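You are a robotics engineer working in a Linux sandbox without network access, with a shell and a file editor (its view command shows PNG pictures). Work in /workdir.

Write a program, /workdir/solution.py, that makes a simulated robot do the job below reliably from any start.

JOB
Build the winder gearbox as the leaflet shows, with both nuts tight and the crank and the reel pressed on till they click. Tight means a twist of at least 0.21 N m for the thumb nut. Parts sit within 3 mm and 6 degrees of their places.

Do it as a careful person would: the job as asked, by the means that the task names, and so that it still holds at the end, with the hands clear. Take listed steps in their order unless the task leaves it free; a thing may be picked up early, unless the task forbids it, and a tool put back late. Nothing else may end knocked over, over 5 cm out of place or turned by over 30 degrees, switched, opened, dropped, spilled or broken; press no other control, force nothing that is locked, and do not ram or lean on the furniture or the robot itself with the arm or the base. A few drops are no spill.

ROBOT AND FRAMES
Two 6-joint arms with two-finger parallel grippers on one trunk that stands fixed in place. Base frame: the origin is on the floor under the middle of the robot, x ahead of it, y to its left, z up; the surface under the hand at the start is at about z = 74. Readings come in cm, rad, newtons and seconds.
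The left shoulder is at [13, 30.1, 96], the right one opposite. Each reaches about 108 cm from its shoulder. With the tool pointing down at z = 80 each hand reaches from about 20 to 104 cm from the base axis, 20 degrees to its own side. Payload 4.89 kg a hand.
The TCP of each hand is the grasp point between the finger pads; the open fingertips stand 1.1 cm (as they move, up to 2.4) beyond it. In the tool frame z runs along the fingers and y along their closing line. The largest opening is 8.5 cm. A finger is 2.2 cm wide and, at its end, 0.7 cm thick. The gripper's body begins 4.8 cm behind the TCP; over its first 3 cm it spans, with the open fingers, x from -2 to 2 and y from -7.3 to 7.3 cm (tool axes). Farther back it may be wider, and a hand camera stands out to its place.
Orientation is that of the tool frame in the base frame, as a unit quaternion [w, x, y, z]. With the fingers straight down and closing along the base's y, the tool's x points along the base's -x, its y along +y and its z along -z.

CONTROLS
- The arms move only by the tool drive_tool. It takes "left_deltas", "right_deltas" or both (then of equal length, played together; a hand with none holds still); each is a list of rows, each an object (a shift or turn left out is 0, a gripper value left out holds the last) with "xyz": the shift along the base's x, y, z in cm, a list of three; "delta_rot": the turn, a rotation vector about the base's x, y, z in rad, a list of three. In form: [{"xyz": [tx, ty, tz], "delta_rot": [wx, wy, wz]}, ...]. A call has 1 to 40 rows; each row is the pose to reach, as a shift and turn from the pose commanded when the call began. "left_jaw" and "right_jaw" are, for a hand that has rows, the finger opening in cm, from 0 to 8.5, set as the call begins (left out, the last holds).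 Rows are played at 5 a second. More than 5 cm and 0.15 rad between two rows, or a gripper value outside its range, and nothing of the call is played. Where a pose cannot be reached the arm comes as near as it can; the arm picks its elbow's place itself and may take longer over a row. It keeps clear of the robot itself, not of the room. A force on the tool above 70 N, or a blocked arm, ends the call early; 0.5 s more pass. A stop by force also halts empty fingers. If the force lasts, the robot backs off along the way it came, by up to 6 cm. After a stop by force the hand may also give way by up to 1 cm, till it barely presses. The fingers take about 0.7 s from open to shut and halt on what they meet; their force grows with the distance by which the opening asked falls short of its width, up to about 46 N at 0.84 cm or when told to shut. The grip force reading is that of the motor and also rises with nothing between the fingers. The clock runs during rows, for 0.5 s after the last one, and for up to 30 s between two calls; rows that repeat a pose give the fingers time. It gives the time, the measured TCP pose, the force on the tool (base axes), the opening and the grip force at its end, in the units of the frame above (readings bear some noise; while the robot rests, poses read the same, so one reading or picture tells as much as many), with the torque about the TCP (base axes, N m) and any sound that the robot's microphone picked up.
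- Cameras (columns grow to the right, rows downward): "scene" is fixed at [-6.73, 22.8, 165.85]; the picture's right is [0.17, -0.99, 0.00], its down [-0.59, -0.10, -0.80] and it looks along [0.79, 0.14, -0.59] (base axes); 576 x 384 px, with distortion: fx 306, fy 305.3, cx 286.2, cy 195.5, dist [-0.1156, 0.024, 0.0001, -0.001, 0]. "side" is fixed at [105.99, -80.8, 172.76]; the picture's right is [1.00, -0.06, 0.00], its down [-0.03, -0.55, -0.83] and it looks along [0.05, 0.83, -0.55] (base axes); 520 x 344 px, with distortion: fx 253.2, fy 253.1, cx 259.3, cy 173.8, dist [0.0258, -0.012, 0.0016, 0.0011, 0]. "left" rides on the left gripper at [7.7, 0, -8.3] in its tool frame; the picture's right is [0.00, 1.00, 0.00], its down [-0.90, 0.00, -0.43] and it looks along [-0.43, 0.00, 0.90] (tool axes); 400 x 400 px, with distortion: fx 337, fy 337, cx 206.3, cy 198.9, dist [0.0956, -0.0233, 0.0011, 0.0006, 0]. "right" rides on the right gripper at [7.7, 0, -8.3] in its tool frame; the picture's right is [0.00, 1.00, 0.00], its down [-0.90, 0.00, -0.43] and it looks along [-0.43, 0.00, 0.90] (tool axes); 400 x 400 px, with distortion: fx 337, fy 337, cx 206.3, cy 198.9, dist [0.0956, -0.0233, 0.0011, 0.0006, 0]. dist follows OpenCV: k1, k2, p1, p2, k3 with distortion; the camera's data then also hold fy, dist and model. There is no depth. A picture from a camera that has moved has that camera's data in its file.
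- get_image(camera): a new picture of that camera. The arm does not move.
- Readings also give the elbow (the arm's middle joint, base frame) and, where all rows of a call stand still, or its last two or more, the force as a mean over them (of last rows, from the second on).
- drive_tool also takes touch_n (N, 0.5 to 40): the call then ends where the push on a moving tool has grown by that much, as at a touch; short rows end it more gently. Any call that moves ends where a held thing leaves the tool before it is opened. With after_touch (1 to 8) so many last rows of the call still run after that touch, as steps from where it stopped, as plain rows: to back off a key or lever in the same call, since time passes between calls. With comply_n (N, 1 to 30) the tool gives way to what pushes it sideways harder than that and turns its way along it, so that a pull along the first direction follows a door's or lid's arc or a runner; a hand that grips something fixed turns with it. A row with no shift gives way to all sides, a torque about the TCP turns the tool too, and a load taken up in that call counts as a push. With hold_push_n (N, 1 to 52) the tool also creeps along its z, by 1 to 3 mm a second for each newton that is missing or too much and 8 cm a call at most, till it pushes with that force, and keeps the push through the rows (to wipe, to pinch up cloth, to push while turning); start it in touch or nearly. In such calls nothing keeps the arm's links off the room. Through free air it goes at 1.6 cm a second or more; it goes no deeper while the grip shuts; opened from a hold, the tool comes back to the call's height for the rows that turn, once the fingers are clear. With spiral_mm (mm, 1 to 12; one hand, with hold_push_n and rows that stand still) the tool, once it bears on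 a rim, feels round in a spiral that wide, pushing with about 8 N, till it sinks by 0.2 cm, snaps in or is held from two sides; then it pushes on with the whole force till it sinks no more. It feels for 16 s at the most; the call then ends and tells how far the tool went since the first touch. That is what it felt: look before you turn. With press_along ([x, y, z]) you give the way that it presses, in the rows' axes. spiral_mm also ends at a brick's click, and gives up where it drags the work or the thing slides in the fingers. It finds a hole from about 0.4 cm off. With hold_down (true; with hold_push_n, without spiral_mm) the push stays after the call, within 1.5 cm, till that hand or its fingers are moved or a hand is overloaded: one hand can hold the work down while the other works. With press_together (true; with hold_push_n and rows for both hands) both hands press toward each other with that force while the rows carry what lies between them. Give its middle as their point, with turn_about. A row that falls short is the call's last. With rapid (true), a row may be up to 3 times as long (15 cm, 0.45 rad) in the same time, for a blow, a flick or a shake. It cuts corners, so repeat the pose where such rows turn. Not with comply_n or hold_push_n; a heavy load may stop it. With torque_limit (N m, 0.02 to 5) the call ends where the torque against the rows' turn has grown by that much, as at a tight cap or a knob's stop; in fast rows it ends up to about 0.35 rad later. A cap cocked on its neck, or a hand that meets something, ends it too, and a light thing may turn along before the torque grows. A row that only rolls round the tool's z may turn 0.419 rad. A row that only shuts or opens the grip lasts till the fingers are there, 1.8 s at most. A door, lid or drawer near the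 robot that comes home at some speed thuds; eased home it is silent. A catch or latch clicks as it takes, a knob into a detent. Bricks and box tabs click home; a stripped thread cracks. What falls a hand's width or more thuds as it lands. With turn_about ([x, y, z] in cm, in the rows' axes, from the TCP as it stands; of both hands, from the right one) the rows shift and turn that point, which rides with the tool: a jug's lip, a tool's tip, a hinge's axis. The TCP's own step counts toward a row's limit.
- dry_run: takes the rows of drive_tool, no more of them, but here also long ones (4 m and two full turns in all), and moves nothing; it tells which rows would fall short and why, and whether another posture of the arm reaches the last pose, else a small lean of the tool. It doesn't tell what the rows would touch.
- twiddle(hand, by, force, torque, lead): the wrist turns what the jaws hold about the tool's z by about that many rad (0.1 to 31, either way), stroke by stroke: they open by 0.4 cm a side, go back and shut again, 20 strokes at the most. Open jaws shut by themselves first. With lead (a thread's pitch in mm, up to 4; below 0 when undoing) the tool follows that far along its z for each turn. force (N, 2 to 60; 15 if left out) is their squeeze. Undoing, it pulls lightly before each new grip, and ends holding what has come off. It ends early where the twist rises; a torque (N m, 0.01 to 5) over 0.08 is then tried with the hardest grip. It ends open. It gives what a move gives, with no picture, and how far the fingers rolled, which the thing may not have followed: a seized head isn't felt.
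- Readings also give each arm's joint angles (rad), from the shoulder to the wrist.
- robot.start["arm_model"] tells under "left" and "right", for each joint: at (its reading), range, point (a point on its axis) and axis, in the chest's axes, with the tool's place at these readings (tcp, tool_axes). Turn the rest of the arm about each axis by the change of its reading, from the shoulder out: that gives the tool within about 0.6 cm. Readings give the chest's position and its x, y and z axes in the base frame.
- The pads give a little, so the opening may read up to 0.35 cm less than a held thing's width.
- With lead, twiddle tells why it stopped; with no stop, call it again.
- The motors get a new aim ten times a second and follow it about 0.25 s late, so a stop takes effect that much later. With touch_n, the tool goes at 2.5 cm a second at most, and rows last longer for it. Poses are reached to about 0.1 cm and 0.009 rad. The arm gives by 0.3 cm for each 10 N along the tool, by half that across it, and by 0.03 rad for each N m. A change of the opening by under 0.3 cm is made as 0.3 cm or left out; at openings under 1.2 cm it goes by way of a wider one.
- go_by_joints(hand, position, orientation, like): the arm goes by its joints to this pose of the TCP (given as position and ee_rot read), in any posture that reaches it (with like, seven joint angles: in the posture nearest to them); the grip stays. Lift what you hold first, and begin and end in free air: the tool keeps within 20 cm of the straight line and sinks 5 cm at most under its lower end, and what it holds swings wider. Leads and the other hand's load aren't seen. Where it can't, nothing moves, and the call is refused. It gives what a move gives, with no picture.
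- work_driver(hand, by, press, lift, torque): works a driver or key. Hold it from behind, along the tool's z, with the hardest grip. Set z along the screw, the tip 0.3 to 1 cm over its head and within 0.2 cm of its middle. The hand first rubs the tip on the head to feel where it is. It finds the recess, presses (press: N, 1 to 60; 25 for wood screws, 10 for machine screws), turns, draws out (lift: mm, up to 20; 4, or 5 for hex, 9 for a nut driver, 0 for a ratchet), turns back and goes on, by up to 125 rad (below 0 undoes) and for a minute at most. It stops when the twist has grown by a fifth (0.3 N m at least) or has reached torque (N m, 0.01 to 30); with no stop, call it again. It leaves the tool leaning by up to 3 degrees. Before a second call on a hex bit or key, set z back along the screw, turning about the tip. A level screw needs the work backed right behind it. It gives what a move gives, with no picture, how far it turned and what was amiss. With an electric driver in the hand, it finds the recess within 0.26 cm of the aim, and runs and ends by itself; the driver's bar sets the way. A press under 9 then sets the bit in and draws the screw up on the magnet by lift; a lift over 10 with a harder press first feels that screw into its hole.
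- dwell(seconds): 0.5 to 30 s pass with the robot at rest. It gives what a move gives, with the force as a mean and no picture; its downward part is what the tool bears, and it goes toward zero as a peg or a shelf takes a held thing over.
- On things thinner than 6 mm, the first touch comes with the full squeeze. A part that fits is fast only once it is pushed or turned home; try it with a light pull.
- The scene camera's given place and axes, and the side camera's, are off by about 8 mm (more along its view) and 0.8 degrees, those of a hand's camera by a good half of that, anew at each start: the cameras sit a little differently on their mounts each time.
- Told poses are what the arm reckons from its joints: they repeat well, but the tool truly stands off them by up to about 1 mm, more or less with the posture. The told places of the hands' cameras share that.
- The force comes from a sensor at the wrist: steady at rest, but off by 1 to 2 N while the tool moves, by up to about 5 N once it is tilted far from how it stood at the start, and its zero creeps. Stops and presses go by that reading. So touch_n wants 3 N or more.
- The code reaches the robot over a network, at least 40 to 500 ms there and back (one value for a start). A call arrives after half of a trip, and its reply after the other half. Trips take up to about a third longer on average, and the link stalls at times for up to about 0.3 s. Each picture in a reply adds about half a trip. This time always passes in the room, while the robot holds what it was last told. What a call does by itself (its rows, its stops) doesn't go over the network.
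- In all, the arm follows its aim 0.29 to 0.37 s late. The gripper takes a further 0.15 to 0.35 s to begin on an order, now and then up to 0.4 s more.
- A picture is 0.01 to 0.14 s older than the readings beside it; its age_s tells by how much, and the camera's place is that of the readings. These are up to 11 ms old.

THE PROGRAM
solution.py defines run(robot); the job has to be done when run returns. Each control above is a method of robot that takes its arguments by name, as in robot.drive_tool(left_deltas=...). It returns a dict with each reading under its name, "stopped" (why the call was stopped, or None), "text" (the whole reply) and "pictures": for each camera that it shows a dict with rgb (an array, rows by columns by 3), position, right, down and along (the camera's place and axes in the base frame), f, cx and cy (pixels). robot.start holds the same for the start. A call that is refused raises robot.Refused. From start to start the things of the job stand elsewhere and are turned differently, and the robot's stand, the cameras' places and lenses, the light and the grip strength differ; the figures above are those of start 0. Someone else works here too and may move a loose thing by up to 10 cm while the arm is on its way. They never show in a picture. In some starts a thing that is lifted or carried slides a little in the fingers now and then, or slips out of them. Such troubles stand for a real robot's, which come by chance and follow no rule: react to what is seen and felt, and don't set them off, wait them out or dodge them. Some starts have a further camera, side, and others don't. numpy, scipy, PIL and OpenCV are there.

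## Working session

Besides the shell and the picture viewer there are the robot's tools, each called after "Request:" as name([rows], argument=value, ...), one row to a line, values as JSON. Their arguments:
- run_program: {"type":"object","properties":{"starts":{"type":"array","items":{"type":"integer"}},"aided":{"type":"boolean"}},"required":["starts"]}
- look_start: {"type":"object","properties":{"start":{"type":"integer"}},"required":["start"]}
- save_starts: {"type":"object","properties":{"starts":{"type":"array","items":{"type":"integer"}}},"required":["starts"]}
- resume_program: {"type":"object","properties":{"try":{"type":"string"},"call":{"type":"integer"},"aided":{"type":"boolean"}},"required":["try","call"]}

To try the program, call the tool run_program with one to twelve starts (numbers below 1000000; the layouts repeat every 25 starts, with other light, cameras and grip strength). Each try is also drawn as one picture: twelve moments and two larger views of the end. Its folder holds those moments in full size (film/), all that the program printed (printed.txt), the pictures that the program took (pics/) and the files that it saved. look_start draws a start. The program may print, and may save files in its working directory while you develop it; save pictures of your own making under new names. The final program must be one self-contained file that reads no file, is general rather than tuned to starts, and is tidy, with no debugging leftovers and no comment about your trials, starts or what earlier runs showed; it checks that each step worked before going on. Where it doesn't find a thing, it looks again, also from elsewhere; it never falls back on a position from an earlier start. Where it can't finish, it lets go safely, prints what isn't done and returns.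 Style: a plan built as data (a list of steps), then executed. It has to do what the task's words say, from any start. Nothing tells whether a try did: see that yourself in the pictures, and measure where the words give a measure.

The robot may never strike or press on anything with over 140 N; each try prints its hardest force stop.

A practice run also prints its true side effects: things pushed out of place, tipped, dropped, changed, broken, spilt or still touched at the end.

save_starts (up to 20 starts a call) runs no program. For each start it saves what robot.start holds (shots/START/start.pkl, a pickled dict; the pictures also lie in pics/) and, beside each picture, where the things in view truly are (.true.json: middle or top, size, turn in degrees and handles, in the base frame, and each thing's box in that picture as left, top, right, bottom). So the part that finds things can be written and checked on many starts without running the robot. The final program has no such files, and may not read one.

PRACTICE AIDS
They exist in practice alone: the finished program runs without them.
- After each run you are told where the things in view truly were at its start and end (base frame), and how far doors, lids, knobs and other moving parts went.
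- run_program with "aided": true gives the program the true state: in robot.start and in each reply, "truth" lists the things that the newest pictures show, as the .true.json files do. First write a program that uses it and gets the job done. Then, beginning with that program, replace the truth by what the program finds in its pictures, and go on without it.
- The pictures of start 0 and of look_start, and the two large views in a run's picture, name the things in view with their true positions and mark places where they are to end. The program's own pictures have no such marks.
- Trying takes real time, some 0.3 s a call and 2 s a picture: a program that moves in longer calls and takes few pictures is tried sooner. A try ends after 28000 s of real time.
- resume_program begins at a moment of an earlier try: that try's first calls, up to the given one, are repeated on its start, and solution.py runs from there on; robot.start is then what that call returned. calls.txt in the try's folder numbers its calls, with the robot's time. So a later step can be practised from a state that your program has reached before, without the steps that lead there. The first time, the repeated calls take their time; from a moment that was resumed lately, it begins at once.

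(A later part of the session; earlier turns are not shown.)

```bash
cd /workdir; cat src/i_build.py
```

```text
# ---------------------------------------------------------------- the work

@dataclass(eq=False)
class Step:
    """Puts a part of this kind on the plate's middle line."""
    kind: Kind
    x: float
    seat: float                 # the height of its underside when it is home
    entry: float                # and when it meets its hole or shaft
    finish: str = "let_go"      # what is done once it is lowered

    def __str__(self):
        return f"{self.kind.name} at x = {self.x:+.1f} cm"

    def tool(self, grip, height):
        """The tool's pose with the part's underside at this height."""
        return Pose([self.x, 0, height], grip.upright) @ grip.tool


SURVEY = ((-32, -4), (-32, 10), (-11, 16), (-11, -4), (11, -4), (11, 16), (31, 14), (31, -4))
PLATE_VIEWS = ((-1.57, 0.0, 30, 8.5), (-1.57, 0.35, 26, 2.0), (0.0, -0.26, 25, 4.0), (1.57, 0.0, 25, 8.5))
SCOUTING = ((0, 0, 0), (0, -0.35, 0), (0.4, 0, 0), (-0.4, 0, 0), (0, 0.3, 0))


def find_kit(robot):
    """Looks for the plate with both hands; gives the arm on its side, steered in the kit's frame."""
    arms = sorted((Arm(robot, hand) for hand in ("left", "right")), key=lambda arm: -abs(arm.aim.p[1]))
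    for arm in arms:
        start, side = arm.aim, -arm.sign
        arm.go(start.shifted(max(106 - start.p[2], 0) * Z), Pose([45, 35 * side, 106], DOWN), settle=2)
    for lean in SCOUTING:
        for arm in arms:
            arm.go(Pose(arm.aim.p, turn(lean) @ DOWN), settle=2)
            frame = spot_plate(arm.look(), 77.0)
            if frame:
                arm = min(arms, key=lambda arm: np.linalg.norm(arm.hub - frame.p))
                arm.frame = frame
                return arm
    raise Trouble("the base plate is nowhere to be seen")


class Builder:
    ATTEMPTS = 7

    def __init__(self, arm):
        self.arm, self.bench = arm, Bench()
        self.hue = self.grip = None

    # ---- moving

    def move(self, *goals, **options):
        """Moves through free air."""
        stopped = self.arm.go(*goals, **options)
        if stopped:
            raise Trouble(f"a move was cut short: {stopped}")

    def room(self, terrain, poses):
        """The least height of the hand and its load over everything, at these poses."""
        p, R = np.array([pose.p for pose in poses]), np.array([pose.R for pose in poses])
        room = terrain.room(p, R, (self.arm.jaw,) if self.grip else (1.0, 4.5, 8.5), terrain.WIDE)
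        return (np.minimum(room, terrain.above(carried(p, R, self.grip.load), terrain.WIDE)) if self.grip else room).min()

    def raised(self, pose, height):
        """The pose at this height or above, drawn in toward the shoulder until the arm reaches it."""
        pose = pose.shifted(max(height - pose.p[2], 0) * Z)
        inward = level(heading(self.arm.hub - pose.p))
        while self.arm.posture(pose.p, pose.R)[0] < 0.5:
            pose = pose.shifted(0.2 * inward)
        return pose

    def travel(self, goal, jaw=None):
        """Goes up, across and down to the goal, no higher than is needed."""
        terrain, start = self.bench.terrain(), self.arm.aim
        for height in np.arange(min(start.p[2], goal.p[2]), 36, 1.0):
            over_start, over_goal = self.raised(start, height), self.raised(goal, height)
            if self.room(terrain, [over_start] + self.arm.path(over_start, over_goal, 1.0)) > 1.0:
                break
        if over_start.p[2] > start.p[2] + 0.1:
            self.move(over_start, settle=0)
        self.move(over_goal, over_goal, goal, jaw=jaw, settle=2)

    def backed_off(self, tool, jaw, least):
        """The nearest pose back along the fingers at which the hand is above everything."""
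        terrain = self.bench.terrain()
        for back in np.arange(least, 9, 0.5):
            pose = tool.shifted(-back * tool.axis)
            if terrain.room(pose.p, pose.R, (jaw,), terrain.LOOSE) > 0.6:
                break
        return self.raised(pose, pose.p[2])

    # ---- looking

    def look(self):
        view = self.arm.look()
        add_colours(view, self.hue)
        return view

    def view(self, target, distance, pixel=(206, 160), spin=0.0):
        """Takes a picture that shows the target at this pixel, from as near this distance and as plumb as can be."""
        arm, terrain = self.arm, self.bench.terrain()
        outward = level(heading(target - arm.hub))
        ray = arm.mount.R @ unit([(pixel[0] - 206) / 337, (pixel[1] - 199) / 337, 1])
        for farther in np.arange(0, 14, 2):
            for lean in np.radians(np.arange(0, 50, 5)):
                R = tool_axes(heading(-outward) + spin, lean * np.cross(outward, Z))
                pose = Pose(target - R @ (arm.mount.p + (distance + farther) * ray), R)
                if arm.reaches(pose.p, R, 1.5) and self.room(terrain, [pose]) > 2:
                    self.travel(pose, 8.5)
                    return self.look()
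        raise Trouble("the camera cannot be brought over the place to be looked at")

    def measure_kit(self):
        """Finds the kit's frame and the camera's mount exactly."""
        arm, views = self.arm, []
        for spin, pitch, distance, jaw in PLATE_VIEWS:
            R = tool_axes(spin) @ turn(-pitch * Y)
            self.move(Pose(PLATE_TOP * Z - R @ (MOUNT.p + distance * MOUNT.axis), R), jaw=jaw, settle=2)
            views.append(arm.look())
            if len(views) == 1:
                found = spot_plate(views[0], PLATE_TOP)
                arm.frame = arm.frame @ (found or Pose())
        arm.frame, arm.mount, quality = calibrate(views, arm.frame, MOUNT)
        if quality < 0.5:
            raise Trouble("the base plate could not be measured")
        self.hue = wood_hue(views)

    def survey(self, kinds, spin=0.0):
        """Looks over the whole board and its surroundings."""
        views = [self.view(np.array([x, y, 0.0]), 33, spin=spin) for x, y in SURVEY]
        for view in views:
            self.bench.notice([view], kinds)
        parts = [FIXTURES] + self.bench.fitted + self.bench.loose
        self.bench.clutter = spot_clutter(views, parts)

    def inspect(self, thing):
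        """Looks at a part from near by, from two sides; gives it, if it is there, and the views."""
        if thing.kind is AXLE and thing.is_flat:
            return thing, []
        distance, apart = (34, 30) if thing.kind is COVER else (20, 100)
        views = [self.view(thing.middle, distance, (206 + side * apart, 170)) for side in (-1, 1)]
        self.bench.notice(views, self.kinds(thing.kind), thing.middle, 5.0)
        found = [other for other in self.bench.loose if other.kind is thing.kind and other.score > SURE
                 and np.linalg.norm(other.middle - thing.middle) < 1.5]
        return (found[0] if found else None), views

    @staticmethod
    def kinds(wanted):
        """The kinds to look out for; axles stand in their rack unless one is being searched for."""
        return [kind for kind in LOOSE_KINDS if kind is not AXLE or wanted is AXLE]

    def find(self, kind):
        """A loose part of this kind, freshly seen, and the views that show it."""
        for spin in (0.0, 0.8, -0.8, None):
            doubted = []
            for _ in range(5):
                rest = [thing for thing in self.bench.loose if thing.kind is kind
                        and all(np.linalg.norm(thing.middle - spot) > 1.5 for spot in doubted)]
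                if not rest:
                    break
                likely = max(rest, key=lambda thing: min(thing.score, 0.75) - 0.001 * np.linalg.norm(thing.middle - self.arm.aim.p))
                thing, views = self.inspect(likely)
                if thing:
                    return thing, views
                doubted.append(likely.middle)
                if likely.score > SURE:
                    self.bench.notice([self.view(likely.middle, 33)], self.kinds(kind), likely.middle, 14.0)
            if spin is not None:
                self.survey(self.kinds(kind), spin)
        raise LookupError(f"no {kind.name} is to be seen")

    # ---- handling

    def pick(self, step):
        """Takes a part for this step."""
        arm = self.arm
        seen, views = self.find(step.kind)
        terrain = self.bench.terrain(seen)

        def suits(grip):
            poses = [step.tool(grip, height) for height in (step.seat, step.entry + 2)]
            return not grip.is_true or all(arm.reaches(pose.p, pose.R) and
                                           terrain.room(pose.p, pose.R, (grip.opening,), terrain.WIDE) > -9 for pose in poses)

        thing, grip = choose_grip(seen, terrain, arm, suits)
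        self.travel(self.backed_off(thing.pose @ grip.tool, grip.opening, 3.0), grip.opening)
        view = self.look()
        if views and thing.kind is not COVER:
            if rating([view], thing.kind, refine([view], thing.kind, thing.pose, UPRIGHT)) < MAYBE - 0.1:
                raise Trouble(f"the {thing.kind.name} is no longer where it was")
            thing.pose = refine([view] if thing.is_flat else views + [view], thing.kind, thing.pose,
                                UPRIGHT if thing.is_flat else ANYHOW / 2)
        tool = thing.pose @ grip.tool
        self.move(self.raised(tool.shifted(-3 * tool.axis), -9), settle=0)
        if arm.go(tool, step=0.5, touch_n=6) and np.linalg.norm(arm.pose.p - tool.p) > 0.25:
            raise Trouble(f"the fingers met something on their way to the {thing.kind.name}")
        arm.set_jaw(0)
        self.bench.forget(seen)
        if not -0.4 < arm.jaw - grip.width < 0.2:
            self.bench.loose.append(Thing(seen.kind, seen.pose, MAYBE))
            raise Trouble(f"the fingers closed to {arm.jaw:.2f} cm, which is not the {thing.kind.name}")
        grip.tool = thing.pose.inverse() @ arm.pose
        grip.tool.p += grip.tool.R[:, 1] * 0
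        self.grip = grip
        self.move(self.raised(arm.aim, arm.aim.p[2] + 1.5), step=0.5, settle=0)

    def resting_place(self):
        """The part's pose on a free spot of the board where the hand can put it down and take it again."""
        arm, grip, terrain = self.arm, self.grip, self.bench.terrain()
        lean = turn(swing(grip.up, Z))
        lowest = min((grip.kind.cloud @ grip.up).min(), (grip.tool(finger_points(grip.width)) @ grip.up).min())
        spots = np.array([[x, y, 0] for x in np.arange(-28, 29, 2.0) for y in np.arange(-5, 14, 2.0)])
        things = [FIXTURES] + self.bench.fitted + self.bench.clutter + self.bench.loose
        free = np.min([thing.distance(spots + 0.5 * Z) for thing in things], 0)
        cost = -np.minimum(free, grip.kind.radius + 4) + 0.03 * np.linalg.norm(spots - arm.aim.p, axis=1)
        for spot in spots[np.argsort(cost)]:
            poses = [Pose(spot - lowest * Z - turn(a * Z) @ lean @ grip.kind.middle * [1, 1, 0], turn(a * Z) @ lean)
                     for a in np.arange(0, 6.2, np.pi / 8)]
            for pose in sorted(poses, key=lambda pose: np.linalg.norm(rotvec((pose @ grip.tool).R @ arm.aim.R.T))):
                tool = pose @ grip.tool
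                way = np.array([tool.p - back * tool.axis + 0.15 * Z for back in (0, 1.5, 3, 4.5)])
                if (arm.reaches(way, np.array([tool.R] * 4), 2).all() and arm.reaches(spot + 6 * Z, tool_axes(0), 2)
                        and terrain.room(way, np.array([tool.R] * 4), (grip.width, grip.opening), terrain.WIDE).min() > -0.1):
                    return pose
        raise Trouble(f"there is no free spot to put the {grip.kind.name} down")

    def put_down(self):
        """Stands the held part on the board, to take it anew."""
        arm, grip = self.arm, self.grip
        pose = self.resting_place()
        tool = pose @ grip.tool
        self.travel(tool.shifted(1.2 * Z))
        arm.go(tool.shifted(-0.5 * Z), step=0.2, touch_n=3.5)
        self.let_go(None, self.bench.loose)

    def let_go(self, step, place=None):
        """Opens the fingers and draws them back."""
        arm, grip = self.arm, self.grip
        arm.set_jaw(grip.opening)
        thing, self.grip = Thing(grip.kind, arm.pose @ grip.tool.inverse(), 0.8), None
        if step:
            self.bench.fitted.append(Thing(grip.kind, Pose([step.x, 0, step.seat], grip.upright)))
        else:
            self.bench.loose.append(Thing(thing.kind, thing.pose, 2.0))
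        self.move(arm.aim.shifted(-1.0 * arm.aim.axis), step=0.5, settle=0)
        self.move(self.backed_off(arm.aim, grip.opening, 2.0), step=1.5, settle=2)

    def height(self):
        """The height of the held part's underside."""
        return (self.arm.pose @ self.grip.tool.inverse()).p[2]

    def lower(self, step):
        """Carries the held part over its place and lowers it, feeling for the hole where it stands on a rim."""
        arm, grip = self.arm, self.grip
        self.travel(step.tool(grip, step.entry + 0.9))
        self.held_view = self.look()
        arm.sounds.clear()
        self.move(step.tool(grip, step.entry + 0.4), step=0.5, settle=0)
        for _ in range(3):
            arm.go(arm.aim.shifted((step.seat - 0.35 - self.height()) * Z), step=0.2, touch_n=5)
            self.note("down", step)
            if self.height() < step.seat + 0.12 or (step.finish != "let_go" and self.height() < step.entry - 0.4):
                return
            arm.drive([arm.aim] * 3, hold_push_n=15 if step.kind is AXLE else 10, spiral_mm=4,
                      press_along=(arm.frame.R @ -Z).tolist())
            self.note("spiral", step)
            if self.height() < step.seat + 0.12 or (step.finish != "let_go" and self.height() < step.entry - 0.4):
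                return
        raise Trouble(f"the {step.kind.name} does not go down onto its seat")

    def screw_tight(self, step):
        arm = self.arm
        for _ in range(6):
            arm.call("twiddle", hand=arm.hand, by=12.5, force=15, torque=0.3, lead=1.25)
            self.note("twiddle", step)
            if arm.reply["stopped"]:
                break
        self.let_go(step)

    def press_home(self, step):
        """Presses the held part on till it clicks: in the fingers, and then harder with their tips."""
        arm = self.arm
        if not self.clicked:
            arm.drive([arm.aim] * 10, hold_push_n=20)
            self.note("press", step)
        self.let_go(step)
        top = step.seat + step.kind.solids[0].head[0, 2] + finger_tip(0)
        for push in (30, 42, 52):
            if self.clicked:
                break
            self.travel(Pose([step.x, 0, top + 1.5], tool_axes(0)), 0)
            arm.go(Pose([step.x, 0, top - 0.3], tool_axes(0)), step=0.3, touch_n=5)
            arm.drive([arm.aim] * 12, hold_push_n=push)
            self.note("tips", None, push, arm.pose.p[2] - top, arm.force)
            self.move(arm.aim.shifted(2 * Z), step=1.0)
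        if not self.clicked:
            raise LookupError(f"the {step.kind.name} does not click")

    @property
    def clicked(self):
        return self.arm.sounds[-1:] in (["snap"], ["click"])

    def note(self, *what):
        pass

    def recover(self):
        """After a mishap: draws the hand back, and puts down what it still holds."""
        arm, grip = self.arm, self.grip
        if grip and arm.jaw > grip.width - 0.45:
            self.move(self.raised(arm.aim, arm.aim.p[2] + 2), step=1.0)
            self.put_down()
            return
        self.grip = None
        arm.set_jaw(min(arm.jaw + 1.5, 8.5))
        self.move(self.backed_off(arm.aim, arm.jaw, 1.0), step=1.5)
        if grip:
            spot = (arm.pose @ grip.tool.inverse()).p * [1, 1, 0]
            self.bench.notice([self.view(spot, 33)], self.kinds(grip.kind), spot, 16.0)

    def carry_out(self, step):
        for _ in range(self.ATTEMPTS):
            try:
                self.pick(step)
                if self.grip.is_true:
                    self.lower(step)
                    getattr(self, step.finish)(step)
                    return
                self.put_down()
            except Trouble as trouble:
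                print(f"{step}: {trouble}; trying again")
                self.recover()
        raise Trouble("too many attempts have failed")


A1, A2, A3, A4 = AXLE_X
PLAN = ([Step(AXLE, x, 0.8, 2.0) for x in AXLE_X]
        + [Step(CRANK_GEAR, A1, 2.0, 5.8), Step(SHORT_SPACER, A3, 2.0, 5.8), Step(LONG_SPACER, A4, 2.0, 5.8),
           Step(DOUBLE_GEAR, A2, 2.0, 5.8), Step(DOUBLE_GEAR, A3, 3.0, 5.8),
           Step(SHORT_SPACER, A2, 4.0, 5.8), Step(REEL_GEAR, A4, 4.0, 5.8)]
        + [Step(PILLAR, x, 2.0, 7.2) for x in STUD_X]
        + [Step(COVER, 0.0, 5.1, 7.2)]
        + [Step(NUT, x, 5.7, 7.2, "screw_tight") for x in STUD_X]
        + [Step(CRANK, A1, 6.1, 7.1, "press_home"), Step(REEL, A4, 6.1, 7.1, "press_home")])
```

```bash
cd /workdir; cat src/c_kit.py src/e_parts.py
```

```text
# ---------------------------------------------------------------- the kit and the calibration

PLATE_TOP, PLATE_HALF = 2.0, np.array([12.5, 3.5])
MARK_X, MARK_Y, MARK_Z, MARK_HALF = 5.7, -2.8, 2.03, np.array([1.3, 0.4])
AXLE_X, STUD_X = (-5.7, -1.9, 1.9, 5.7), (-11.2, 11.2)
REDDER, BLUER = np.array([0, 1.0, 0]), np.array([0, 0, -1.0])


def blobs(mask):
    """The connected patches of a mask, each as an array of its pixels."""
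    labels, _ = ndimage.label(mask)
    for number, box in enumerate(ndimage.find_objects(labels), 1):
        rows, columns = np.nonzero(labels[box] == number)
        yield np.column_stack([columns + box[1].start, rows + box[0].start])


def spot_plate(view, z):
    """The kit's frame from a view that shows the plate's red and blue mark at about height z."""
    red, green, blue = np.moveaxis(cv2.GaussianBlur(view.rgb, (0, 0), 0.7) + 8, -1, 0)

    def marks(mask):
        for pixels in blobs(mask):
            spots = view.on_plane(pixels, z)
            if len(pixels) >= 8 and 1.3 < np.linalg.norm(np.ptp(spots, axis=0)) < 5:
                yield spots.mean(0)

    xs = np.linspace(-9, 9, 13)
    plate = np.array([[x, y, PLATE_TOP] for x in xs for y in (-1.4, 1.4, 2.6)])
    board = np.array([[x, 7.0, 0] for x in xs])
    blue_marks = list(marks((blue > 1.45 * red) & (blue > 1.2 * green)))
    for a in marks((red > 1.5 * green) & (red > 1.35 * blue) & (green < 1.25 * blue)):
        for b in blue_marks:
            if abs(np.linalg.norm(b - a) - 2 * MARK_X) > 1.3:
                continue
            axes = turn(heading(b - a) * Z)
            frame = Pose((a + b) / 2 - axes @ [0, MARK_Y, MARK_Z], axes)
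            on, beside = (view.sample(view.rgb, view.project(frame(p)))[:, 0] for p in (plate, board))
            if np.percentile(on, 80) < 0.75 * np.percentile(beside, 75):
                return frame
    return None


def mark_edges():
    lines = []
    for x, colour in ((-MARK_X, REDDER), (MARK_X, BLUER)):
        middle = np.array([x, MARK_Y, MARK_Z])
        for side in (-1, 1):
            a, b = middle + side * MARK_HALF[1] * Y, middle + side * MARK_HALF[0] * X
            lines += [Edges.line(a - X, a + X, side * Y, 8, -colour),
                      Edges.line(b - 0.2 * Y, b + 0.2 * Y, side * X, 5, -colour)]
    return Edges.join(lines)


def plate_edges(eye):
    """The plate's outline, where it stands out against the board when seen from eye."""
    lines = []
    for outward, along, half, length in ((X, Y, PLATE_HALF[0], 1.6), (Y, X, PLATE_HALF[1], 9.5)):
        for side in (-1, 1):
            middle = side * half * outward + PLATE_TOP * Z
            if side * outward @ (eye - middle) < -2:
                lines.append(Edges.line(middle - length * along, middle + length * along,
                                        side * outward, int(4 + 1.5 * length), BRIGHTER))
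    return Edges.join(lines + [mark_edges()])


def finger_edges(jaw):
    """The outline of the pads in the tool frame; their rounded tips are seen set back."""
    tip, lines = finger_tip(jaw), []
    for side in (-1, 1):
        y = side * jaw / 2
        lines += [Edges.line([0.88, y + 0.15 * side, tip], [0.88, y + 0.5 * side, tip], Z, 5, BRIGHTER),
                  Edges.line([0.55, y, tip], [-0.55, y, tip], -side * Y, 4, BRIGHTER),
                  Edges.line([-1.1, y, tip - 0.7], [-1.1, y, tip - 2.7], -side * Y, 4, BRIGHTER)]
    return Edges.join(lines)


def finger_clouds(jaw):
    """Point clouds in the tool frame whose hulls hold the fingers as the camera sees them."""
    tip = finger_tip(jaw)
    pieces = ([(1.1, 0, 0.75, 0), (1.1, 0, 0.75, 3.8)],
              [(0.8, 0.5, 1.0, 0.5), (0.8, 0.5, 1.4, 1.2), (0.9, 0.5, 1.6, 3.5)],
              [(1.8, 0.1, 1.5, 3.6), (1.8, 0.1, 3.2, 4.3), (1.8, 0.1, 4.2, 5.6), (1.8, 0.1, 4.5, 7.5)])
    return [np.array([[sx * x, side * (jaw / 2 + y), tip - back]
                      for x, inner, outer, back in piece for y in (inner, outer) for sx in (-1, 1)])
            for side in (-1, 1) for piece in pieces]


def fingers_in(view, grow=1):
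    return view.paint([view.tool(cloud) for cloud in finger_clouds(view.jaw)], grow)


def unhidden(view, edges, pose, mask):
    pixels = np.clip(np.int32(view.project(pose(edges.points)) + 0.5), 0, view.size - 1)
    return edges[~mask[pixels[:, 1], pixels[:, 0]]]


def calibrate(views, frame, mount, reaches=(14, 9, 6, 4, 2.5, 1.5, 1.5)):
    """Fits the kit's frame and the camera's true mount to views of the plate and the fingers."""
    def unpack(v):
        return Pose(v[:3], turn(v[3] * Z)), Pose(MOUNT.p + v[4:7], MOUNT.R @ turn(v[7:]))

    def residuals(v):
        kit, camera = unpack(v)
        rows = [np.sqrt(m.weight) * soften(m.misses(kit, m.view.tool_in_base @ camera), reach / 4) for m in plates]
        rows += [0.5 * np.sqrt(m.weight) * soften(m.misses(Pose(), camera), reach / 4) for m in pads]
        return np.concatenate(rows + [v[4:7] / 0.5, v[7:] / 0.01])

    values = np.r_[frame.p, heading(frame.R[:, 0]), mount.p - MOUNT.p, rotvec(MOUNT.R.T @ mount.R)]
    for reach in reaches:
        frame, mount = unpack(values)
        plates, pads = [], []
        for view in views:
            view.place(frame, mount)
            edges = mark_edges() if reach > 5 else plate_edges(view.camera.p)
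            plates.append(Match(view, unhidden(view, edges, Pose(), fingers_in(view, 4)), Pose(), reach))
            if reach < 7:
                pads.append(Match(view, finger_edges(view.jaw), view.tool, 1.5 * reach))
        values = least_squares(residuals, values, x_scale=np.r_[1, 1, 1, 0.05, 1, 1, 1, 0.05, 0.05, 0.05]).x
    frame, mount = unpack(values)
    for view in views:
        view.place(frame, mount)
    quality = sum(m.support(Pose()) for m in plates) / max(sum(m.count for m in plates), 1)
    return frame, mount, quality


# ---------------------------------------------------------------- the parts

class Solid:
    """A box, or a cylinder along z, in its owner's frame."""

    def __init__(self, xs, ys, zs, colour=None, is_round=False):
        low, high = np.array([xs, ys, zs], float).T
        self.middle, self.half = (low + high) / 2, (high - low) / 2
        self.colour, self.is_round = colour, is_round
        if is_round:
            rim = level(np.linspace(0, 2 * np.pi, 32, endpoint=False))
        else:
            rim = np.array([[-1, -1, 0], [1, -1, 0], [1, 1, 0], [-1, 1, 0]])
        self.foot, self.head = (self.middle + (rim + end * Z) * self.half for end in (-1, 1))
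        self.cloud = np.vstack([self.foot, self.head])

    def distance(self, points):
        """How far the points lie outside; below 0 inside."""
        beyond = np.abs(points - self.middle)
        if self.is_round:
            beyond = np.stack([np.hypot(beyond[..., 0], beyond[..., 1]), beyond[..., 2]], -1) - self.half[1:]
        else:
            beyond = beyond - self.half
        return np.linalg.norm(np.maximum(beyond, 0), axis=-1) + np.minimum(beyond.max(-1), 0)


def disc(radius, foot, head, colour=None, x=0.0):
    return Solid((x - radius, x + radius), (-radius, radius), (foot, head), colour, True)


@dataclass
class Band:
    """A stretch of a part, from `foot` to `head` along z of `frame`, that the fingers may take across its `width`."""
    width: float
    foot: float
    head: float
    floor: float = -np.inf          # the fingers must stay above this height
    spread: float = 0.08            # half the width over which a pad must bear on it
    frame: Pose = Pose()
    is_round: bool = True           # if not, the fingers must close along y
    cost: float = 0.0


@dataclass(eq=False)
class Kind:
    """A kind of part.  Its frame has the origin in the middle of its underside and z along its bore."""
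    name: str
    solids: list
    bands: tuple = ()
    bores: tuple = (0.42, 0.42)     # the radius of the bore's mouth below and above
    gaps: float = 0.0               # the width of the gaps between its teeth or lobes
    reversible: bool = False        # either end may be up
    shiny: bool = False             # upright, its side looks like the wood around it
    slant: float = 0.0              # how far the fingers may lean while they put it in

    def __post_init__(self):
        self.cloud = np.vstack([solid.cloud for solid in self.solids])
        self.height = self.cloud[:, 2].max()
        self.middle = (self.cloud.min(0) + self.cloud.max(0)) / 2
        self.balance = np.average([s.middle for s in self.solids], 0, [s.half.prod() for s in self.solids])
        self.radius = np.linalg.norm(self.cloud - self.middle, axis=1).max()
        self.colours = list(dict.fromkeys(solid.colour for solid in self.solids))
        self.is_round = all(solid.is_round and not solid.middle[0] for solid in self.solids)
        self.skin = np.vstack([solid.middle + (solid.cloud - solid.middle) * [across, across, along]
                               for solid in self.solids
                               for across, along in ((1, 1), (0.7, 1), (0.35, 1), (1, 0.35))])

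    def distance(self, points):
        return np.min([solid.distance(points) for solid in self.solids], 0)

    def stances(self):
        """Orientations spread over all the ways in which it may lie, upright first."""
        step = np.pi / 10 if self.is_round else np.pi / 6
        tilts = np.arange(0, (np.pi / 2 if self.reversible else np.pi) + 0.01, step)
        return [turn(azimuth * Z) @ turn(tilt * Y) @ turn(spin * Z) for tilt in tilts
                for azimuth in np.linspace(0, 2 * np.pi, max(1, round(16 * np.sin(tilt))), endpoint=False)
                for spin in np.arange(0, 0.1 if self.is_round else 6.2, step)]


WHEEL = Band(5.1, 0.05, 0.65, spread=0.4, cost=0.4)
AXLE = Kind("axle", [disc(0.4, 0, 5.0, "white")], [Band(0.8, 2.4, 4.9, floor=2.4)],
            bores=(0, 0), reversible=True, shiny=True, slant=0.75)
SHORT_SPACER = Kind("short spacer", [disc(0.72, 0, 1.0, "white")], [Band(1.4, 0.05, 0.95)],
                    reversible=True, shiny=True, slant=0.2)
LONG_SPACER = Kind("long spacer", [disc(0.68, 0, 2.0, "green")], [Band(1.4, 0.05, 1.95)], reversible=True, slant=0.35)
PILLAR = Kind("pillar", [disc(0.92, 0, 3.1, "white")], [Band(1.8, 0.05, 3.05)], reversible=True, shiny=True, slant=0.35)
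CRANK_GEAR = Kind("crank gear", [disc(1.5, 0, 0.8, "red"), disc(0.7, 0.8, 5.05, "red")],
                  [Band(1.4, 1.0, 5.0, floor=1.2)], gaps=0.7, slant=0.35)
DOUBLE_GEAR = Kind("double gear",
                   [disc(2.5, 0, 0.8, "yellow"), disc(1.55, 0.8, 1.8, "yellow"), disc(0.7, 1.8, 2.0, "yellow")],
                   [Band(3.15, 1.1, 1.7, floor=1.12, spread=0.4), WHEEL], gaps=0.7)
REEL_GEAR = Kind("reel gear", [disc(2.45, 0, 0.7, "blue"), disc(0.65, 0.7, 3.1, "blue")],
                 [Band(1.4, 1.0, 3.0, floor=1.2), WHEEL], gaps=0.7, slant=0.2)
NUT = Kind("thumb nut", [disc(1.33, 0.55, 1.5, "black"), disc(0.8, 0, 0.55, "yellow")],
           [Band(2.8, 0.6, 1.45, floor=0.45, spread=0.4)], gaps=0.7)
REEL = Kind("reel", [disc(2.6, 1.95, 2.2, "white"), disc(2.6, 0, 0.25, "white"), disc(1.5, 0.25, 1.95, "white")],
            [Band(5.2, 0.1, 2.2, spread=0.3)], bores=(0.8, 0))
CRANK = Kind("crank", [disc(1.1, 0, 1.4, "orange"), Solid((1.0, 3.8), (-0.65, 0.65), (0.05, 0.65), "orange"),
                       disc(0.55, 0.65, 2.95, "black", 3.2)],
             [Band(2.2, 0.05, 1.4), Band(1.1, 1.0, 2.85, frame=Pose(3.2 * X))]
             + [Band(1.4, -1, 1, frame=Pose(0.7 * Z, turn(side * np.pi / 2 * X)), is_round=False, cost=9)
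                for side in (-1, 1)], bores=(0.8, 0))
COVER = Kind("cover", [Solid((-12.5, 12.5), (-2.6, 2.6), (0, 0.6), "teal")],
             [Band(5.2, -0.25, 0.6, spread=0.7, is_round=False)], bores=(0, 0))
LOOSE_KINDS = (CRANK_GEAR, DOUBLE_GEAR, REEL_GEAR, SHORT_SPACER, LONG_SPACER, PILLAR, NUT, CRANK, REEL, AXLE)


@dataclass(eq=False)
class Thing:
    kind: Kind
    pose: Pose
    score: float = 1.0

    @property
    def middle(self):
        return self.pose(self.kind.middle)

    @property
    def is_flat(self):
        return self.pose.tilt < 0.01

    def clouds(self):
        return [self.pose(solid.cloud) for solid in self.kind.solids]

    def distance(self, points):
        return self.kind.distance(self.pose.local(points))

    def flipped(self):
        return Thing(self.kind, self.pose.turned(np.pi * self.pose.R[:, 0], self.middle), self.score)


TABLE, BOARD = -1.0, Solid((-34, 34), (-10, 18), (-1, 0))
PLATE = Solid((-12.5, 12.5), (-3.5, 3.5), (0, PLATE_TOP))
RACK = Solid((-30.8, -15.5), (12.4, 14.6), (0, 1.2))
RACK_HOLES = [np.array([x, 13.5, 0]) for x in (-17.15, -21.15, -25.15, -29.15)]
COVER_REST = np.array([0, 12, 1.2])
COVER_PROPS = [Solid((x - 0.8, x + 0.8), (9.6, 14.4), (0, 1.2)) for x in (-8, 8)]
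FIXTURES = Thing(Kind("kit", [PLATE, RACK, *COVER_PROPS, Solid((-13.2, 13.2), (-4.2, 4.2), (0, 1.7))]
                      + [disc(0.4, PLATE_TOP, 7.2, x=x) for x in STUD_X]
                      + [Solid((x - 1.3, x + 1.3), (-3.2, -2.4), (1.9, MARK_Z), colour)
                         for x, colour in ((-MARK_X, "red"), (MARK_X, "blue"))]), Pose())


def ground(points):
    """The height of the table, the board or what is fixed to it under these points."""
    heights = np.full(points.shape[:-1], TABLE)
    for solid in (BOARD, PLATE, RACK, *COVER_PROPS):
        over = np.all(np.abs(points[..., :2] - solid.middle[:2]) < solid.half[:2], -1)
        heights[over] = solid.middle[2] + solid.half[2]
    return heights


def hovering(points):
    """How far above the ground a part hangs whose skin has these points."""
    return (points[..., 2] - ground(points)).min(-1)
```

```bash
cd /workdir; cat src/f_see.py src/h_bench.py
```

```text
# ---------------------------------------------------------------- finding parts in pictures

def ramp(values, zero, one):
    return np.clip((values - zero) / (one - zero), 0, 1)


def log_tones(view):
    red, green, blue = np.moveaxis(np.log(cv2.GaussianBlur(view.rgb, (0, 0), 0.6) + 6), -1, 0)
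    return np.dstack([(red + green + blue) / 3, red - green, green - blue])


def wood_hue(views):
    """The board's hue in this camera, from views of the plate."""
    spots = np.array([[x, y, 0] for x in range(-12, 13) for y in (-5.5, 6, 7, 8)])
    samples = []
    for view in views:
        pixels = view.project(spots)
        samples += list(view.sample(log_tones(view), pixels)[view.within(pixels) & (pixels[:, 1] < 250)])
    return np.median(samples, 0)[1:]


def add_colours(view, hue):
    """Tells for each pixel how much it looks like each of the parts' colours, against the wood near it."""
    def spread(image, sigma):
        small = cv2.resize(image, None, fx=0.25, fy=0.25, interpolation=cv2.INTER_AREA)
        return cv2.resize(cv2.GaussianBlur(small, (0, 0), sigma / 4), tuple(view.size))

    tones = log_tones(view)
    wood = np.zeros_like(tones) + np.float32([np.percentile(tones[..., 0], 75), *hue])
    for tolerance, sigma in (((0.9, 0.08, 0.14), 40), ((0.6, 0.07, 0.11), 14)):
        weight = np.float32(np.all(np.abs(tones - wood) < tolerance, -1))
        wood = (spread(tones * weight[..., None], sigma) + 0.01 * wood) / (spread(weight, sigma)[..., None] + 0.01)
    light, u, v = np.moveaxis(tones - wood, -1, 0)
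    neutral = ramp(u + v, -0.07, -0.25) * ramp(u, -0.38, -0.26) * ramp(v, -0.55, -0.4)
    view.colours = {
        "red": ramp(u, 0.12, 0.45) * ramp(v - 0.35 * u, 0.1, -0.05),
        "orange": ramp(u, 0.08, 0.28) * ramp(v - 0.35 * u, -0.08, 0.04),
        "yellow": ramp(v, 0.1, 0.36) * ramp(u, 0.32, 0.2) * ramp(u, -0.25, -0.12),
        "green": ramp(u, -0.1, -0.35) * ramp(v, -0.12, 0),
        "blue": ramp(v, -0.25, -0.45) * ramp(u, -0.12, -0.22),
        "teal": ramp(u, -0.08, -0.2),
        "white": neutral * ramp(light, -0.65, -0.25),
        "black": np.maximum(neutral * ramp(light, 0.1, -0.15), ramp(light, -0.6, -1.0) * ramp(np.abs(u), 0.35, 0.2)),
        "wood": ramp(np.abs(u), 0.13, 0.07) * ramp(np.abs(v), 0.22, 0.12) * ramp(light, -0.9, -0.6)}
    view.light, view.hidden = light.copy(), fingers_in(view, 2)


def round_kernel(width):
    return cv2.getStructuringElement(cv2.MORPH_ELLIPSE, (int(width) // 2 * 2 + 1,) * 2)


def shade(view, colour, gaps):
    """A colour's map with gaps of so many pixels closed; undecided where the fingers are."""
    key = colour, int(gaps) // 2
    if key not in view.shades:
        image = np.where(view.hidden, 0, view.colours[colour]).astype(np.float32)
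        view.shades[key] = np.where(view.hidden, 0.4, cv2.morphologyEx(image, cv2.MORPH_CLOSE, round_kernel(gaps)))
    return view.shades[key]


class Sketch:
    """How a part at some pose looks in a view: a small picture of its colours' numbers."""
    VAGUE = 9

    def __init__(self, view, kind, pose):
        self.view, self.kind, self.pose = view, kind, pose
        self.scale = view.scale(pose(kind.middle))
        self.eye = pose.local(view.camera.p)
        pieces = []
        for solid in sorted(kind.solids, key=lambda s: s.half[2] - abs(s.middle[2] - self.eye[2])):
            number = 1 + kind.colours.index(solid.colour)
            if kind.shiny and abs(pose.axis[2]) > 0.6:
                pieces += [(solid.cloud, self.VAGUE), (solid.head if self.eye[2] > 0 else solid.foot, number)]
            elif kind.shiny:
                pieces += [(solid.cloud, self.VAGUE), (solid.cloud * [0.88, 0.88, 1], number)]
            else:
                pieces.append((solid.cloud, number))
        self.pieces = [(cloud, view.project(pose(cloud)), number) for cloud, number in pieces]
        pixels = np.vstack([piece[1] for piece in self.pieces])
        self.band = max(2, round(0.3 * self.scale))
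        self.corner = np.int32(np.floor(pixels.min(0))) - self.band - 2
        self.numbers = np.zeros(np.int32(pixels.max(0) - self.corner + self.band + 3)[::-1], np.uint8)
        for _, pixels, number in self.pieces:
            self.fill(self.numbers, pixels, number)

    def fill(self, image, pixels, number):
        cv2.fillConvexPoly(image, cv2.convexHull(np.int32((pixels - self.corner) * 16)), number, shift=4)

    def mouth(self, count=24):
        """The rim of the bore, if the camera looks into it."""
        above = self.eye[2] > self.kind.middle[2]
        centre, radius = above * self.kind.height * Z, self.kind.bores[int(above)]
        if not radius or unit(self.eye - centre)[2] * (1 if above else -1) < 0.3:
            return None
        return Edges.circle(centre, radius, np.linspace(0, 2 * np.pi, count, endpoint=False), BRIGHTER)

    def likeness(self, reach):
        """How well the picture matches the sketch for each shift of up to `reach` pixels: 1 at best."""
        def compare(image, inside, around):
            size = np.array(self.numbers.shape[::-1]) + 2 * reach
            window = cv2.getRectSubPix(image, tuple(size), tuple(self.corner - reach + (size - 1) / 2))
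            return cv2.matchTemplate(window, np.float32(inside - around / max(around.sum(), 1)), cv2.TM_CCORR)

        def beside(mask, width):
            return cv2.dilate(np.uint8(mask), round_kernel(2 * width)) > mask

        bore, mouth = np.zeros_like(self.numbers), self.mouth()
        if mouth is not None:
            self.fill(bore, self.view.project(self.pose(mouth.points)), 1)
        numbers, around = np.where(bore, self.VAGUE, self.numbers), beside(self.numbers > 0, self.band)
        area = max(np.sum((numbers > 0) & (numbers < self.VAGUE)), 1)
        total = sum(compare(shade(self.view, colour, self.kind.gaps * self.scale), (numbers == number) / area,
                            around if number == 1 else 0 * around)
                    for number, colour in enumerate(self.kind.colours, 1))
        if mouth is None:
            return total
        darker = -compare(self.view.light, bore / bore.sum(), beside(bore > 0, 0.7 * self.band))
        return 0.75 * total + 0.25 * np.minimum(darker / 0.55, 0.9)

    def outline(self, number):
        """The edges where the colour with this number ends."""
        def number_at(pixels):
            columns, rows = np.int32(pixels - self.corner + 0.5).T
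            return self.numbers[rows, columns]

        parts = []
        for cloud, pixels, _ in (piece for piece in self.pieces if piece[2] == number):
            hull = cv2.convexHull(np.float32(pixels), returnPoints=False)[:, 0]
            hull = np.append(hull, hull[0])
            length = np.r_[0, np.cumsum(np.linalg.norm(np.diff(pixels[hull], axis=0), axis=1))]
            stations = np.arange(1, length[-1], max(2.0, length[-1] / 60))
            index = np.searchsorted(length, stations) - 1
            a, b = hull[index], hull[index + 1]
            share = ((stations - length[index]) / np.diff(length)[index])[:, None]
            points, spots = cloud[a] + share * (cloud[b] - cloud[a]), pixels[a] + share * (pixels[b] - pixels[a])
            normal = unit((pixels[b] - pixels[a])[:, ::-1] * [1, -1])
            normal *= np.sign(((spots - pixels.mean(0)) * normal).sum(1, keepdims=True))
            edges = Edges(points, unit(cloud[b] - cloud[a]), unit(points - cloud.mean(0)),
                          np.tile([-1.0, 0, 0], (len(points), 1)))
            parts.append(edges[(number_at(spots - 1.2 * normal) == number) & (number_at(spots + 2 * normal) != number)])
        return Edges.join(parts)

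    def matches(self, reach):
        view, found = self.view, []
        for number, colour in enumerate(self.kind.colours, 1):
            image = 100 * shade(view, colour, self.kind.gaps * self.scale)[..., None].repeat(3, -1)
            found.append(Match(view, unhidden(view, self.outline(number), self.pose, view.hidden), self.pose, reach, image))
        if self.mouth() is not None:
            found.append(Match(view, unhidden(view, self.mouth(), self.pose, view.hidden), self.pose, reach))
        return found


def nudged(kind, pose, step):
    return pose.turned(step[3:], pose(kind.middle)).shifted(step[:3])


def refine(views, kind, pose, freedom, reaches=(0.4, 0.25, 0.15, 0.1)):
    """Fits a pose to the edges in the views.  Each row of `freedom` is a shift and turn that it may well be off by."""
    start, values = pose, np.zeros(len(freedom))
    for reach in reaches:
        sketches = [Sketch(view, kind, pose) for view in views]
        matches = [match for sketch in sketches for match in sketch.matches(max(reach * sketch.scale, 1.5))]
        weights = np.concatenate([match.weight for match in matches])

        def misses(v):
            moved = nudged(kind, start, v @ freedom)
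            return np.concatenate([match.misses(moved) for match in matches])

        now = misses(values)
        slopes = np.column_stack([(misses(values + 0.01 * e) - now) / 0.01 for e in np.eye(len(values))])
        step = np.zeros(len(values))
        for _ in range(4):
            trust = 0.3 * weights / (1 + ((now + slopes @ step) / max(reach * sketches[0].scale / 3, 0.6)) ** 2)
            step = -np.linalg.solve(slopes.T * trust @ slopes + np.eye(len(values)), slopes.T * trust @ now + values)
        values = values + step
        pose = nudged(kind, start, values @ freedom)
    return pose


def rating(views, kind, pose):
    """How well the views bear out the part at this pose: near 1 if they do, near 0 if not."""
    marks = []
    for view in views:
        sketch = Sketch(view, kind, pose)
        matches = sketch.matches(1.5)
        support = sum(match.support(pose) for match in matches) / (sum(match.count for match in matches) + 3)
        marks.append(0.7 * sketch.likeness(0)[0, 0] + 0.3 * support)
    return float(np.mean(marks))


ANYHOW = np.diag([0.4, 0.4, 0.3, 0.3, 0.3, 0.3])
UPRIGHT = ANYHOW[[0, 1, 5]]


def guesses(views, kind, pixel, span):
    """For each stance, the pose near this pixel of the first view that matches all the views best."""
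    first, found = views[0], []
    heights = np.arange(TABLE, PLATE_TOP + 3, 0.2)
    along_ray = lambda spot: np.array([first.on_plane([spot], 0)[0]]) * (1 - heights / first.camera.p[2])[:, None] \
        + first.camera.p * (heights / first.camera.p[2])[:, None]
    anchor = first.on_plane([pixel], 1.0)[0]
    for R in kind.stances():
        pose = Pose(anchor - R @ kind.middle, R)
        likeness = Sketch(first, kind, pose).likeness(span)
        _, best, _, shift = cv2.minMaxLoc(likeness)
        found.append((best, R, first.project(anchor) + shift - span))
    found.sort(key=lambda guess: -guess[0])
    upright = max((guess for guess in found if guess[1][2, 2] > 0.99), key=lambda guess: guess[0])
    rated = []
    for best, R, spot in [upright] + [guess for guess in found[:25] if guess is not upright]:
        middles = along_ray(spot)
        marks = np.full(len(middles), best)
        for view in views[1:]:
            middle = middles[10]
            reach = int(2.2 * view.scale(middle))
            likeness = Sketch(view, kind, Pose(middle - R @ kind.middle, R)).likeness(reach)
            marks += view.sample(likeness, view.project(middles) - view.project(middle) + reach)
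        gap = hovering(middles[:, None] + (kind.skin - kind.middle) @ R.T)
        marks = marks / len(views) - 0.08 * np.abs(gap)
        rated.append((marks.max(), Pose(middles[marks.argmax()] - R @ kind.middle, R)))
    return rated


def unrest(kind, pose):
    """A penalty for a pose in which the part would hang in the air, stick in the ground or fall over."""
    skin = pose(kind.skin)
    gaps = skin[:, 2] - ground(skin)
    feet = cv2.convexHull(np.float32(skin[gaps < gaps.min() + 0.35, :2]))
    overhang = -cv2.pointPolygonTest(feet, pose(kind.balance)[:2].tolist(), True)
    return float(0.08 * max(abs(gaps.min()) - 0.15, 0) + 0.1 * ramp(overhang, 0.3, 0.8))


def judge(views, kind, pose, standing):
    """The part as the views show it near this pose, standing flat on the ground or lying anyhow."""
    if standing:
        under = ground(pose(kind.skin)).max() if kind is COVER else ground(pose.p)
        pose = Pose([*pose.p[:2], under], turn(heading(pose.R[:, 0]) * Z))
    pose = refine(views, kind, pose, UPRIGHT if standing else ANYHOW)
    if kind.reversible and pose.axis[2] < 0:
        pose = Thing(kind, pose).flipped().pose
    return Thing(kind, pose, rating(views, kind, pose) + 0.05 * standing - unrest(kind, pose))


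def recognise(views, kind, pixel, span, least=0.35):
    """The part of this kind that the views show within `span` pixels of this pixel of the first, if any."""
    rated = guesses(views, kind, pixel, span)
    things, tried = [judge(views, kind, rated[0][1], True)] if rated[0][0] > least else [], []
    for mark, pose in sorted(rated, key=lambda guess: -guess[0]):
        apart = [np.linalg.norm(rotvec(other.R.T @ pose.R)) if not kind.is_round else
                 np.linalg.norm(other.axis - pose.axis) for other in tried]
        if mark > least and len(tried) < 5 and min(apart, default=1) > 0.3:
            tried.append(pose)
            things.append(judge(views, kind, pose, False))
    return max(things, key=lambda thing: thing.score, default=None)


ZONE = Solid((-46, 46), (-16, 27), (-5, 10))       # where loose parts may lie


def shown(view, points):
    """Whether the view shows nearly all of these points."""
    pixels = view.project(points)
    return np.mean(view.within(pixels) & (view.sample(np.float32(view.hidden), pixels) < 0.5)) > 0.85


def spot_things(views, kinds, known, near=None, least=0.5):
    """The parts of these kinds that the first view shows besides the known things, fitted to all the views."""
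    first, things = views[0], []
    scale = first.scale(first.on_plane([first.centre], 0)[0])
    for colour in dict.fromkeys(kind.colours[0] for kind in kinds):
        alike = (colour, None, "white", "black", "teal") if colour in ("white", "black") else (colour,)
        taken = [thing.pose(solid.cloud) for thing in known for solid in thing.kind.solids if solid.colour in alike]
        mask = np.uint8((first.colours[colour] > 0.5) & ~first.hidden & ~first.paint(taken, 3))
        mask = cv2.morphologyEx(mask, cv2.MORPH_OPEN, round_kernel(0.9 * scale if colour == "black" else 1)) > 0
        waiting = list(blobs(mask))
        while waiting:
            pixels = waiting.pop()
            spot = first.on_plane([pixels.mean(0)], 0.5)[0]
            area, extent = len(pixels) / first.scale(spot) ** 2, np.ptp(pixels, axis=0).max() / first.scale(spot)
            if ZONE.distance(spot) > 0 or (near is not None and np.linalg.norm((spot - near[0])[:2]) > near[1]):
                continue
            found = [recognise(views, kind, pixels.mean(0), int(first.scale(spot) * max(0.4 * extent, 0.6 * kind.radius)))
                     for kind in kinds if kind.colours[0] == colour
                     and 0.13 * kind.radius ** 2 < area and 0.6 * kind.radius < extent < 4 * kind.radius + 1]
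            best = max((thing for thing in found if thing), key=lambda thing: thing.score, default=None)
            if best and best.score > least:
                things += [best] if shown(first, best.pose(best.kind.cloud)) else []
                rest = np.zeros_like(mask)
                rest[pixels[:, 1], pixels[:, 0]] = True
                waiting += [blob for blob in blobs(rest & ~first.paint(best.clouds(), 3)) if len(blob) < 0.8 * len(pixels)]
    return things


def spot_clutter(views, known):
    """Boxes round whatever else stands about: patches of the table that no view shows as bare wood."""
    xs, ys = np.arange(-56, 56, 0.5), np.arange(-13, 26, 0.5)
    cells = np.dstack([*np.meshgrid(xs, ys), np.zeros((len(ys), len(xs)))])
    cells[..., 2] = ground(cells)
    seen, bare = np.zeros((2, len(ys), len(xs)), bool)
    for view in views:
        pixels = view.project(cells)
        covered = view.hidden | view.paint([cloud for thing in known for cloud in thing.clouds()], 5)
        shown = view.within(pixels) & (view.sample(np.float32(covered), pixels) < 0.1)
        seen |= shown
        bare |= shown & (view.sample(view.colours["wood"], pixels) > 0.5)
    clutter = []
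    for patch in blobs(cv2.morphologyEx(np.uint8(seen & ~bare), cv2.MORPH_OPEN, np.ones((3, 3), np.uint8))):
        centre, size, angle = cv2.minAreaRect(np.float32(cells[patch[:, 1], patch[:, 0], :2]))
        x, y = np.array(size) / 2 + 0.4
        box = Solid((-x, x), (-y, y), (TABLE, min(1 + 1.2 * min(x, y), 7.0)))
        clutter.append(Thing(Kind("clutter", [box]), Pose([*centre, 0], turn(np.radians(angle) * Z))))
    return clutter


# ---------------------------------------------------------------- what stands where

SURE, MAYBE = 0.66, 0.45            # the ratings from which a part is taken, and from which it is worth a closer look


def weeded(things):
    """Of things that claim the same place, only the best."""
    kept = []
    for thing in sorted(things, key=lambda thing: -thing.score):
        if all(np.linalg.norm((thing.middle - other.middle)[:2]) > 1.0
               and min(other.distance(thing.middle), thing.distance(other.middle)) > 0.3 for other in kept):
            kept.append(thing)
    return kept


class Bench:
    """The things on the bench, as the pictures have shown them."""

    def __init__(self):
        self.fitted, self.clutter = [], []
        self.loose = [Thing(AXLE, Pose(hole)) for hole in RACK_HOLES] + [Thing(COVER, Pose(COVER_REST))]

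    def terrain(self, without=None):
        return Terrain([thing for thing in [FIXTURES] + self.fitted + self.clutter + self.loose if thing is not without])

    def forget(self, thing):
        self.loose = [other for other in self.loose if other is not thing]

    def notice(self, views, kinds, spot=None, radius=np.inf):
        """Brings the loose parts within `radius` of the spot up to date with these views."""
        near = None if spot is None else (spot, radius)
        racked = [thing for thing in self.loose if thing.kind is AXLE and thing.is_flat]
        in_sight = [thing for thing in self.loose if thing not in racked
                    and (spot is None or np.linalg.norm((thing.middle - spot)[:2]) < radius)
                    and all(shown(view, thing.pose(thing.kind.skin)) for view in views)]
        again = [judge(views, thing.kind, thing.pose, thing.is_flat) for thing in in_sight]
        others = [thing for thing in self.loose if thing not in in_sight]
        known = [FIXTURES] + self.fitted + racked + [thing for thing in again + others
                                                     if thing.kind is COVER and thing.score > MAYBE]
        found = spot_things(views, kinds, known, near, MAYBE)
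        self.loose = weeded(others + found + [thing for thing in again if thing.score > MAYBE])
```

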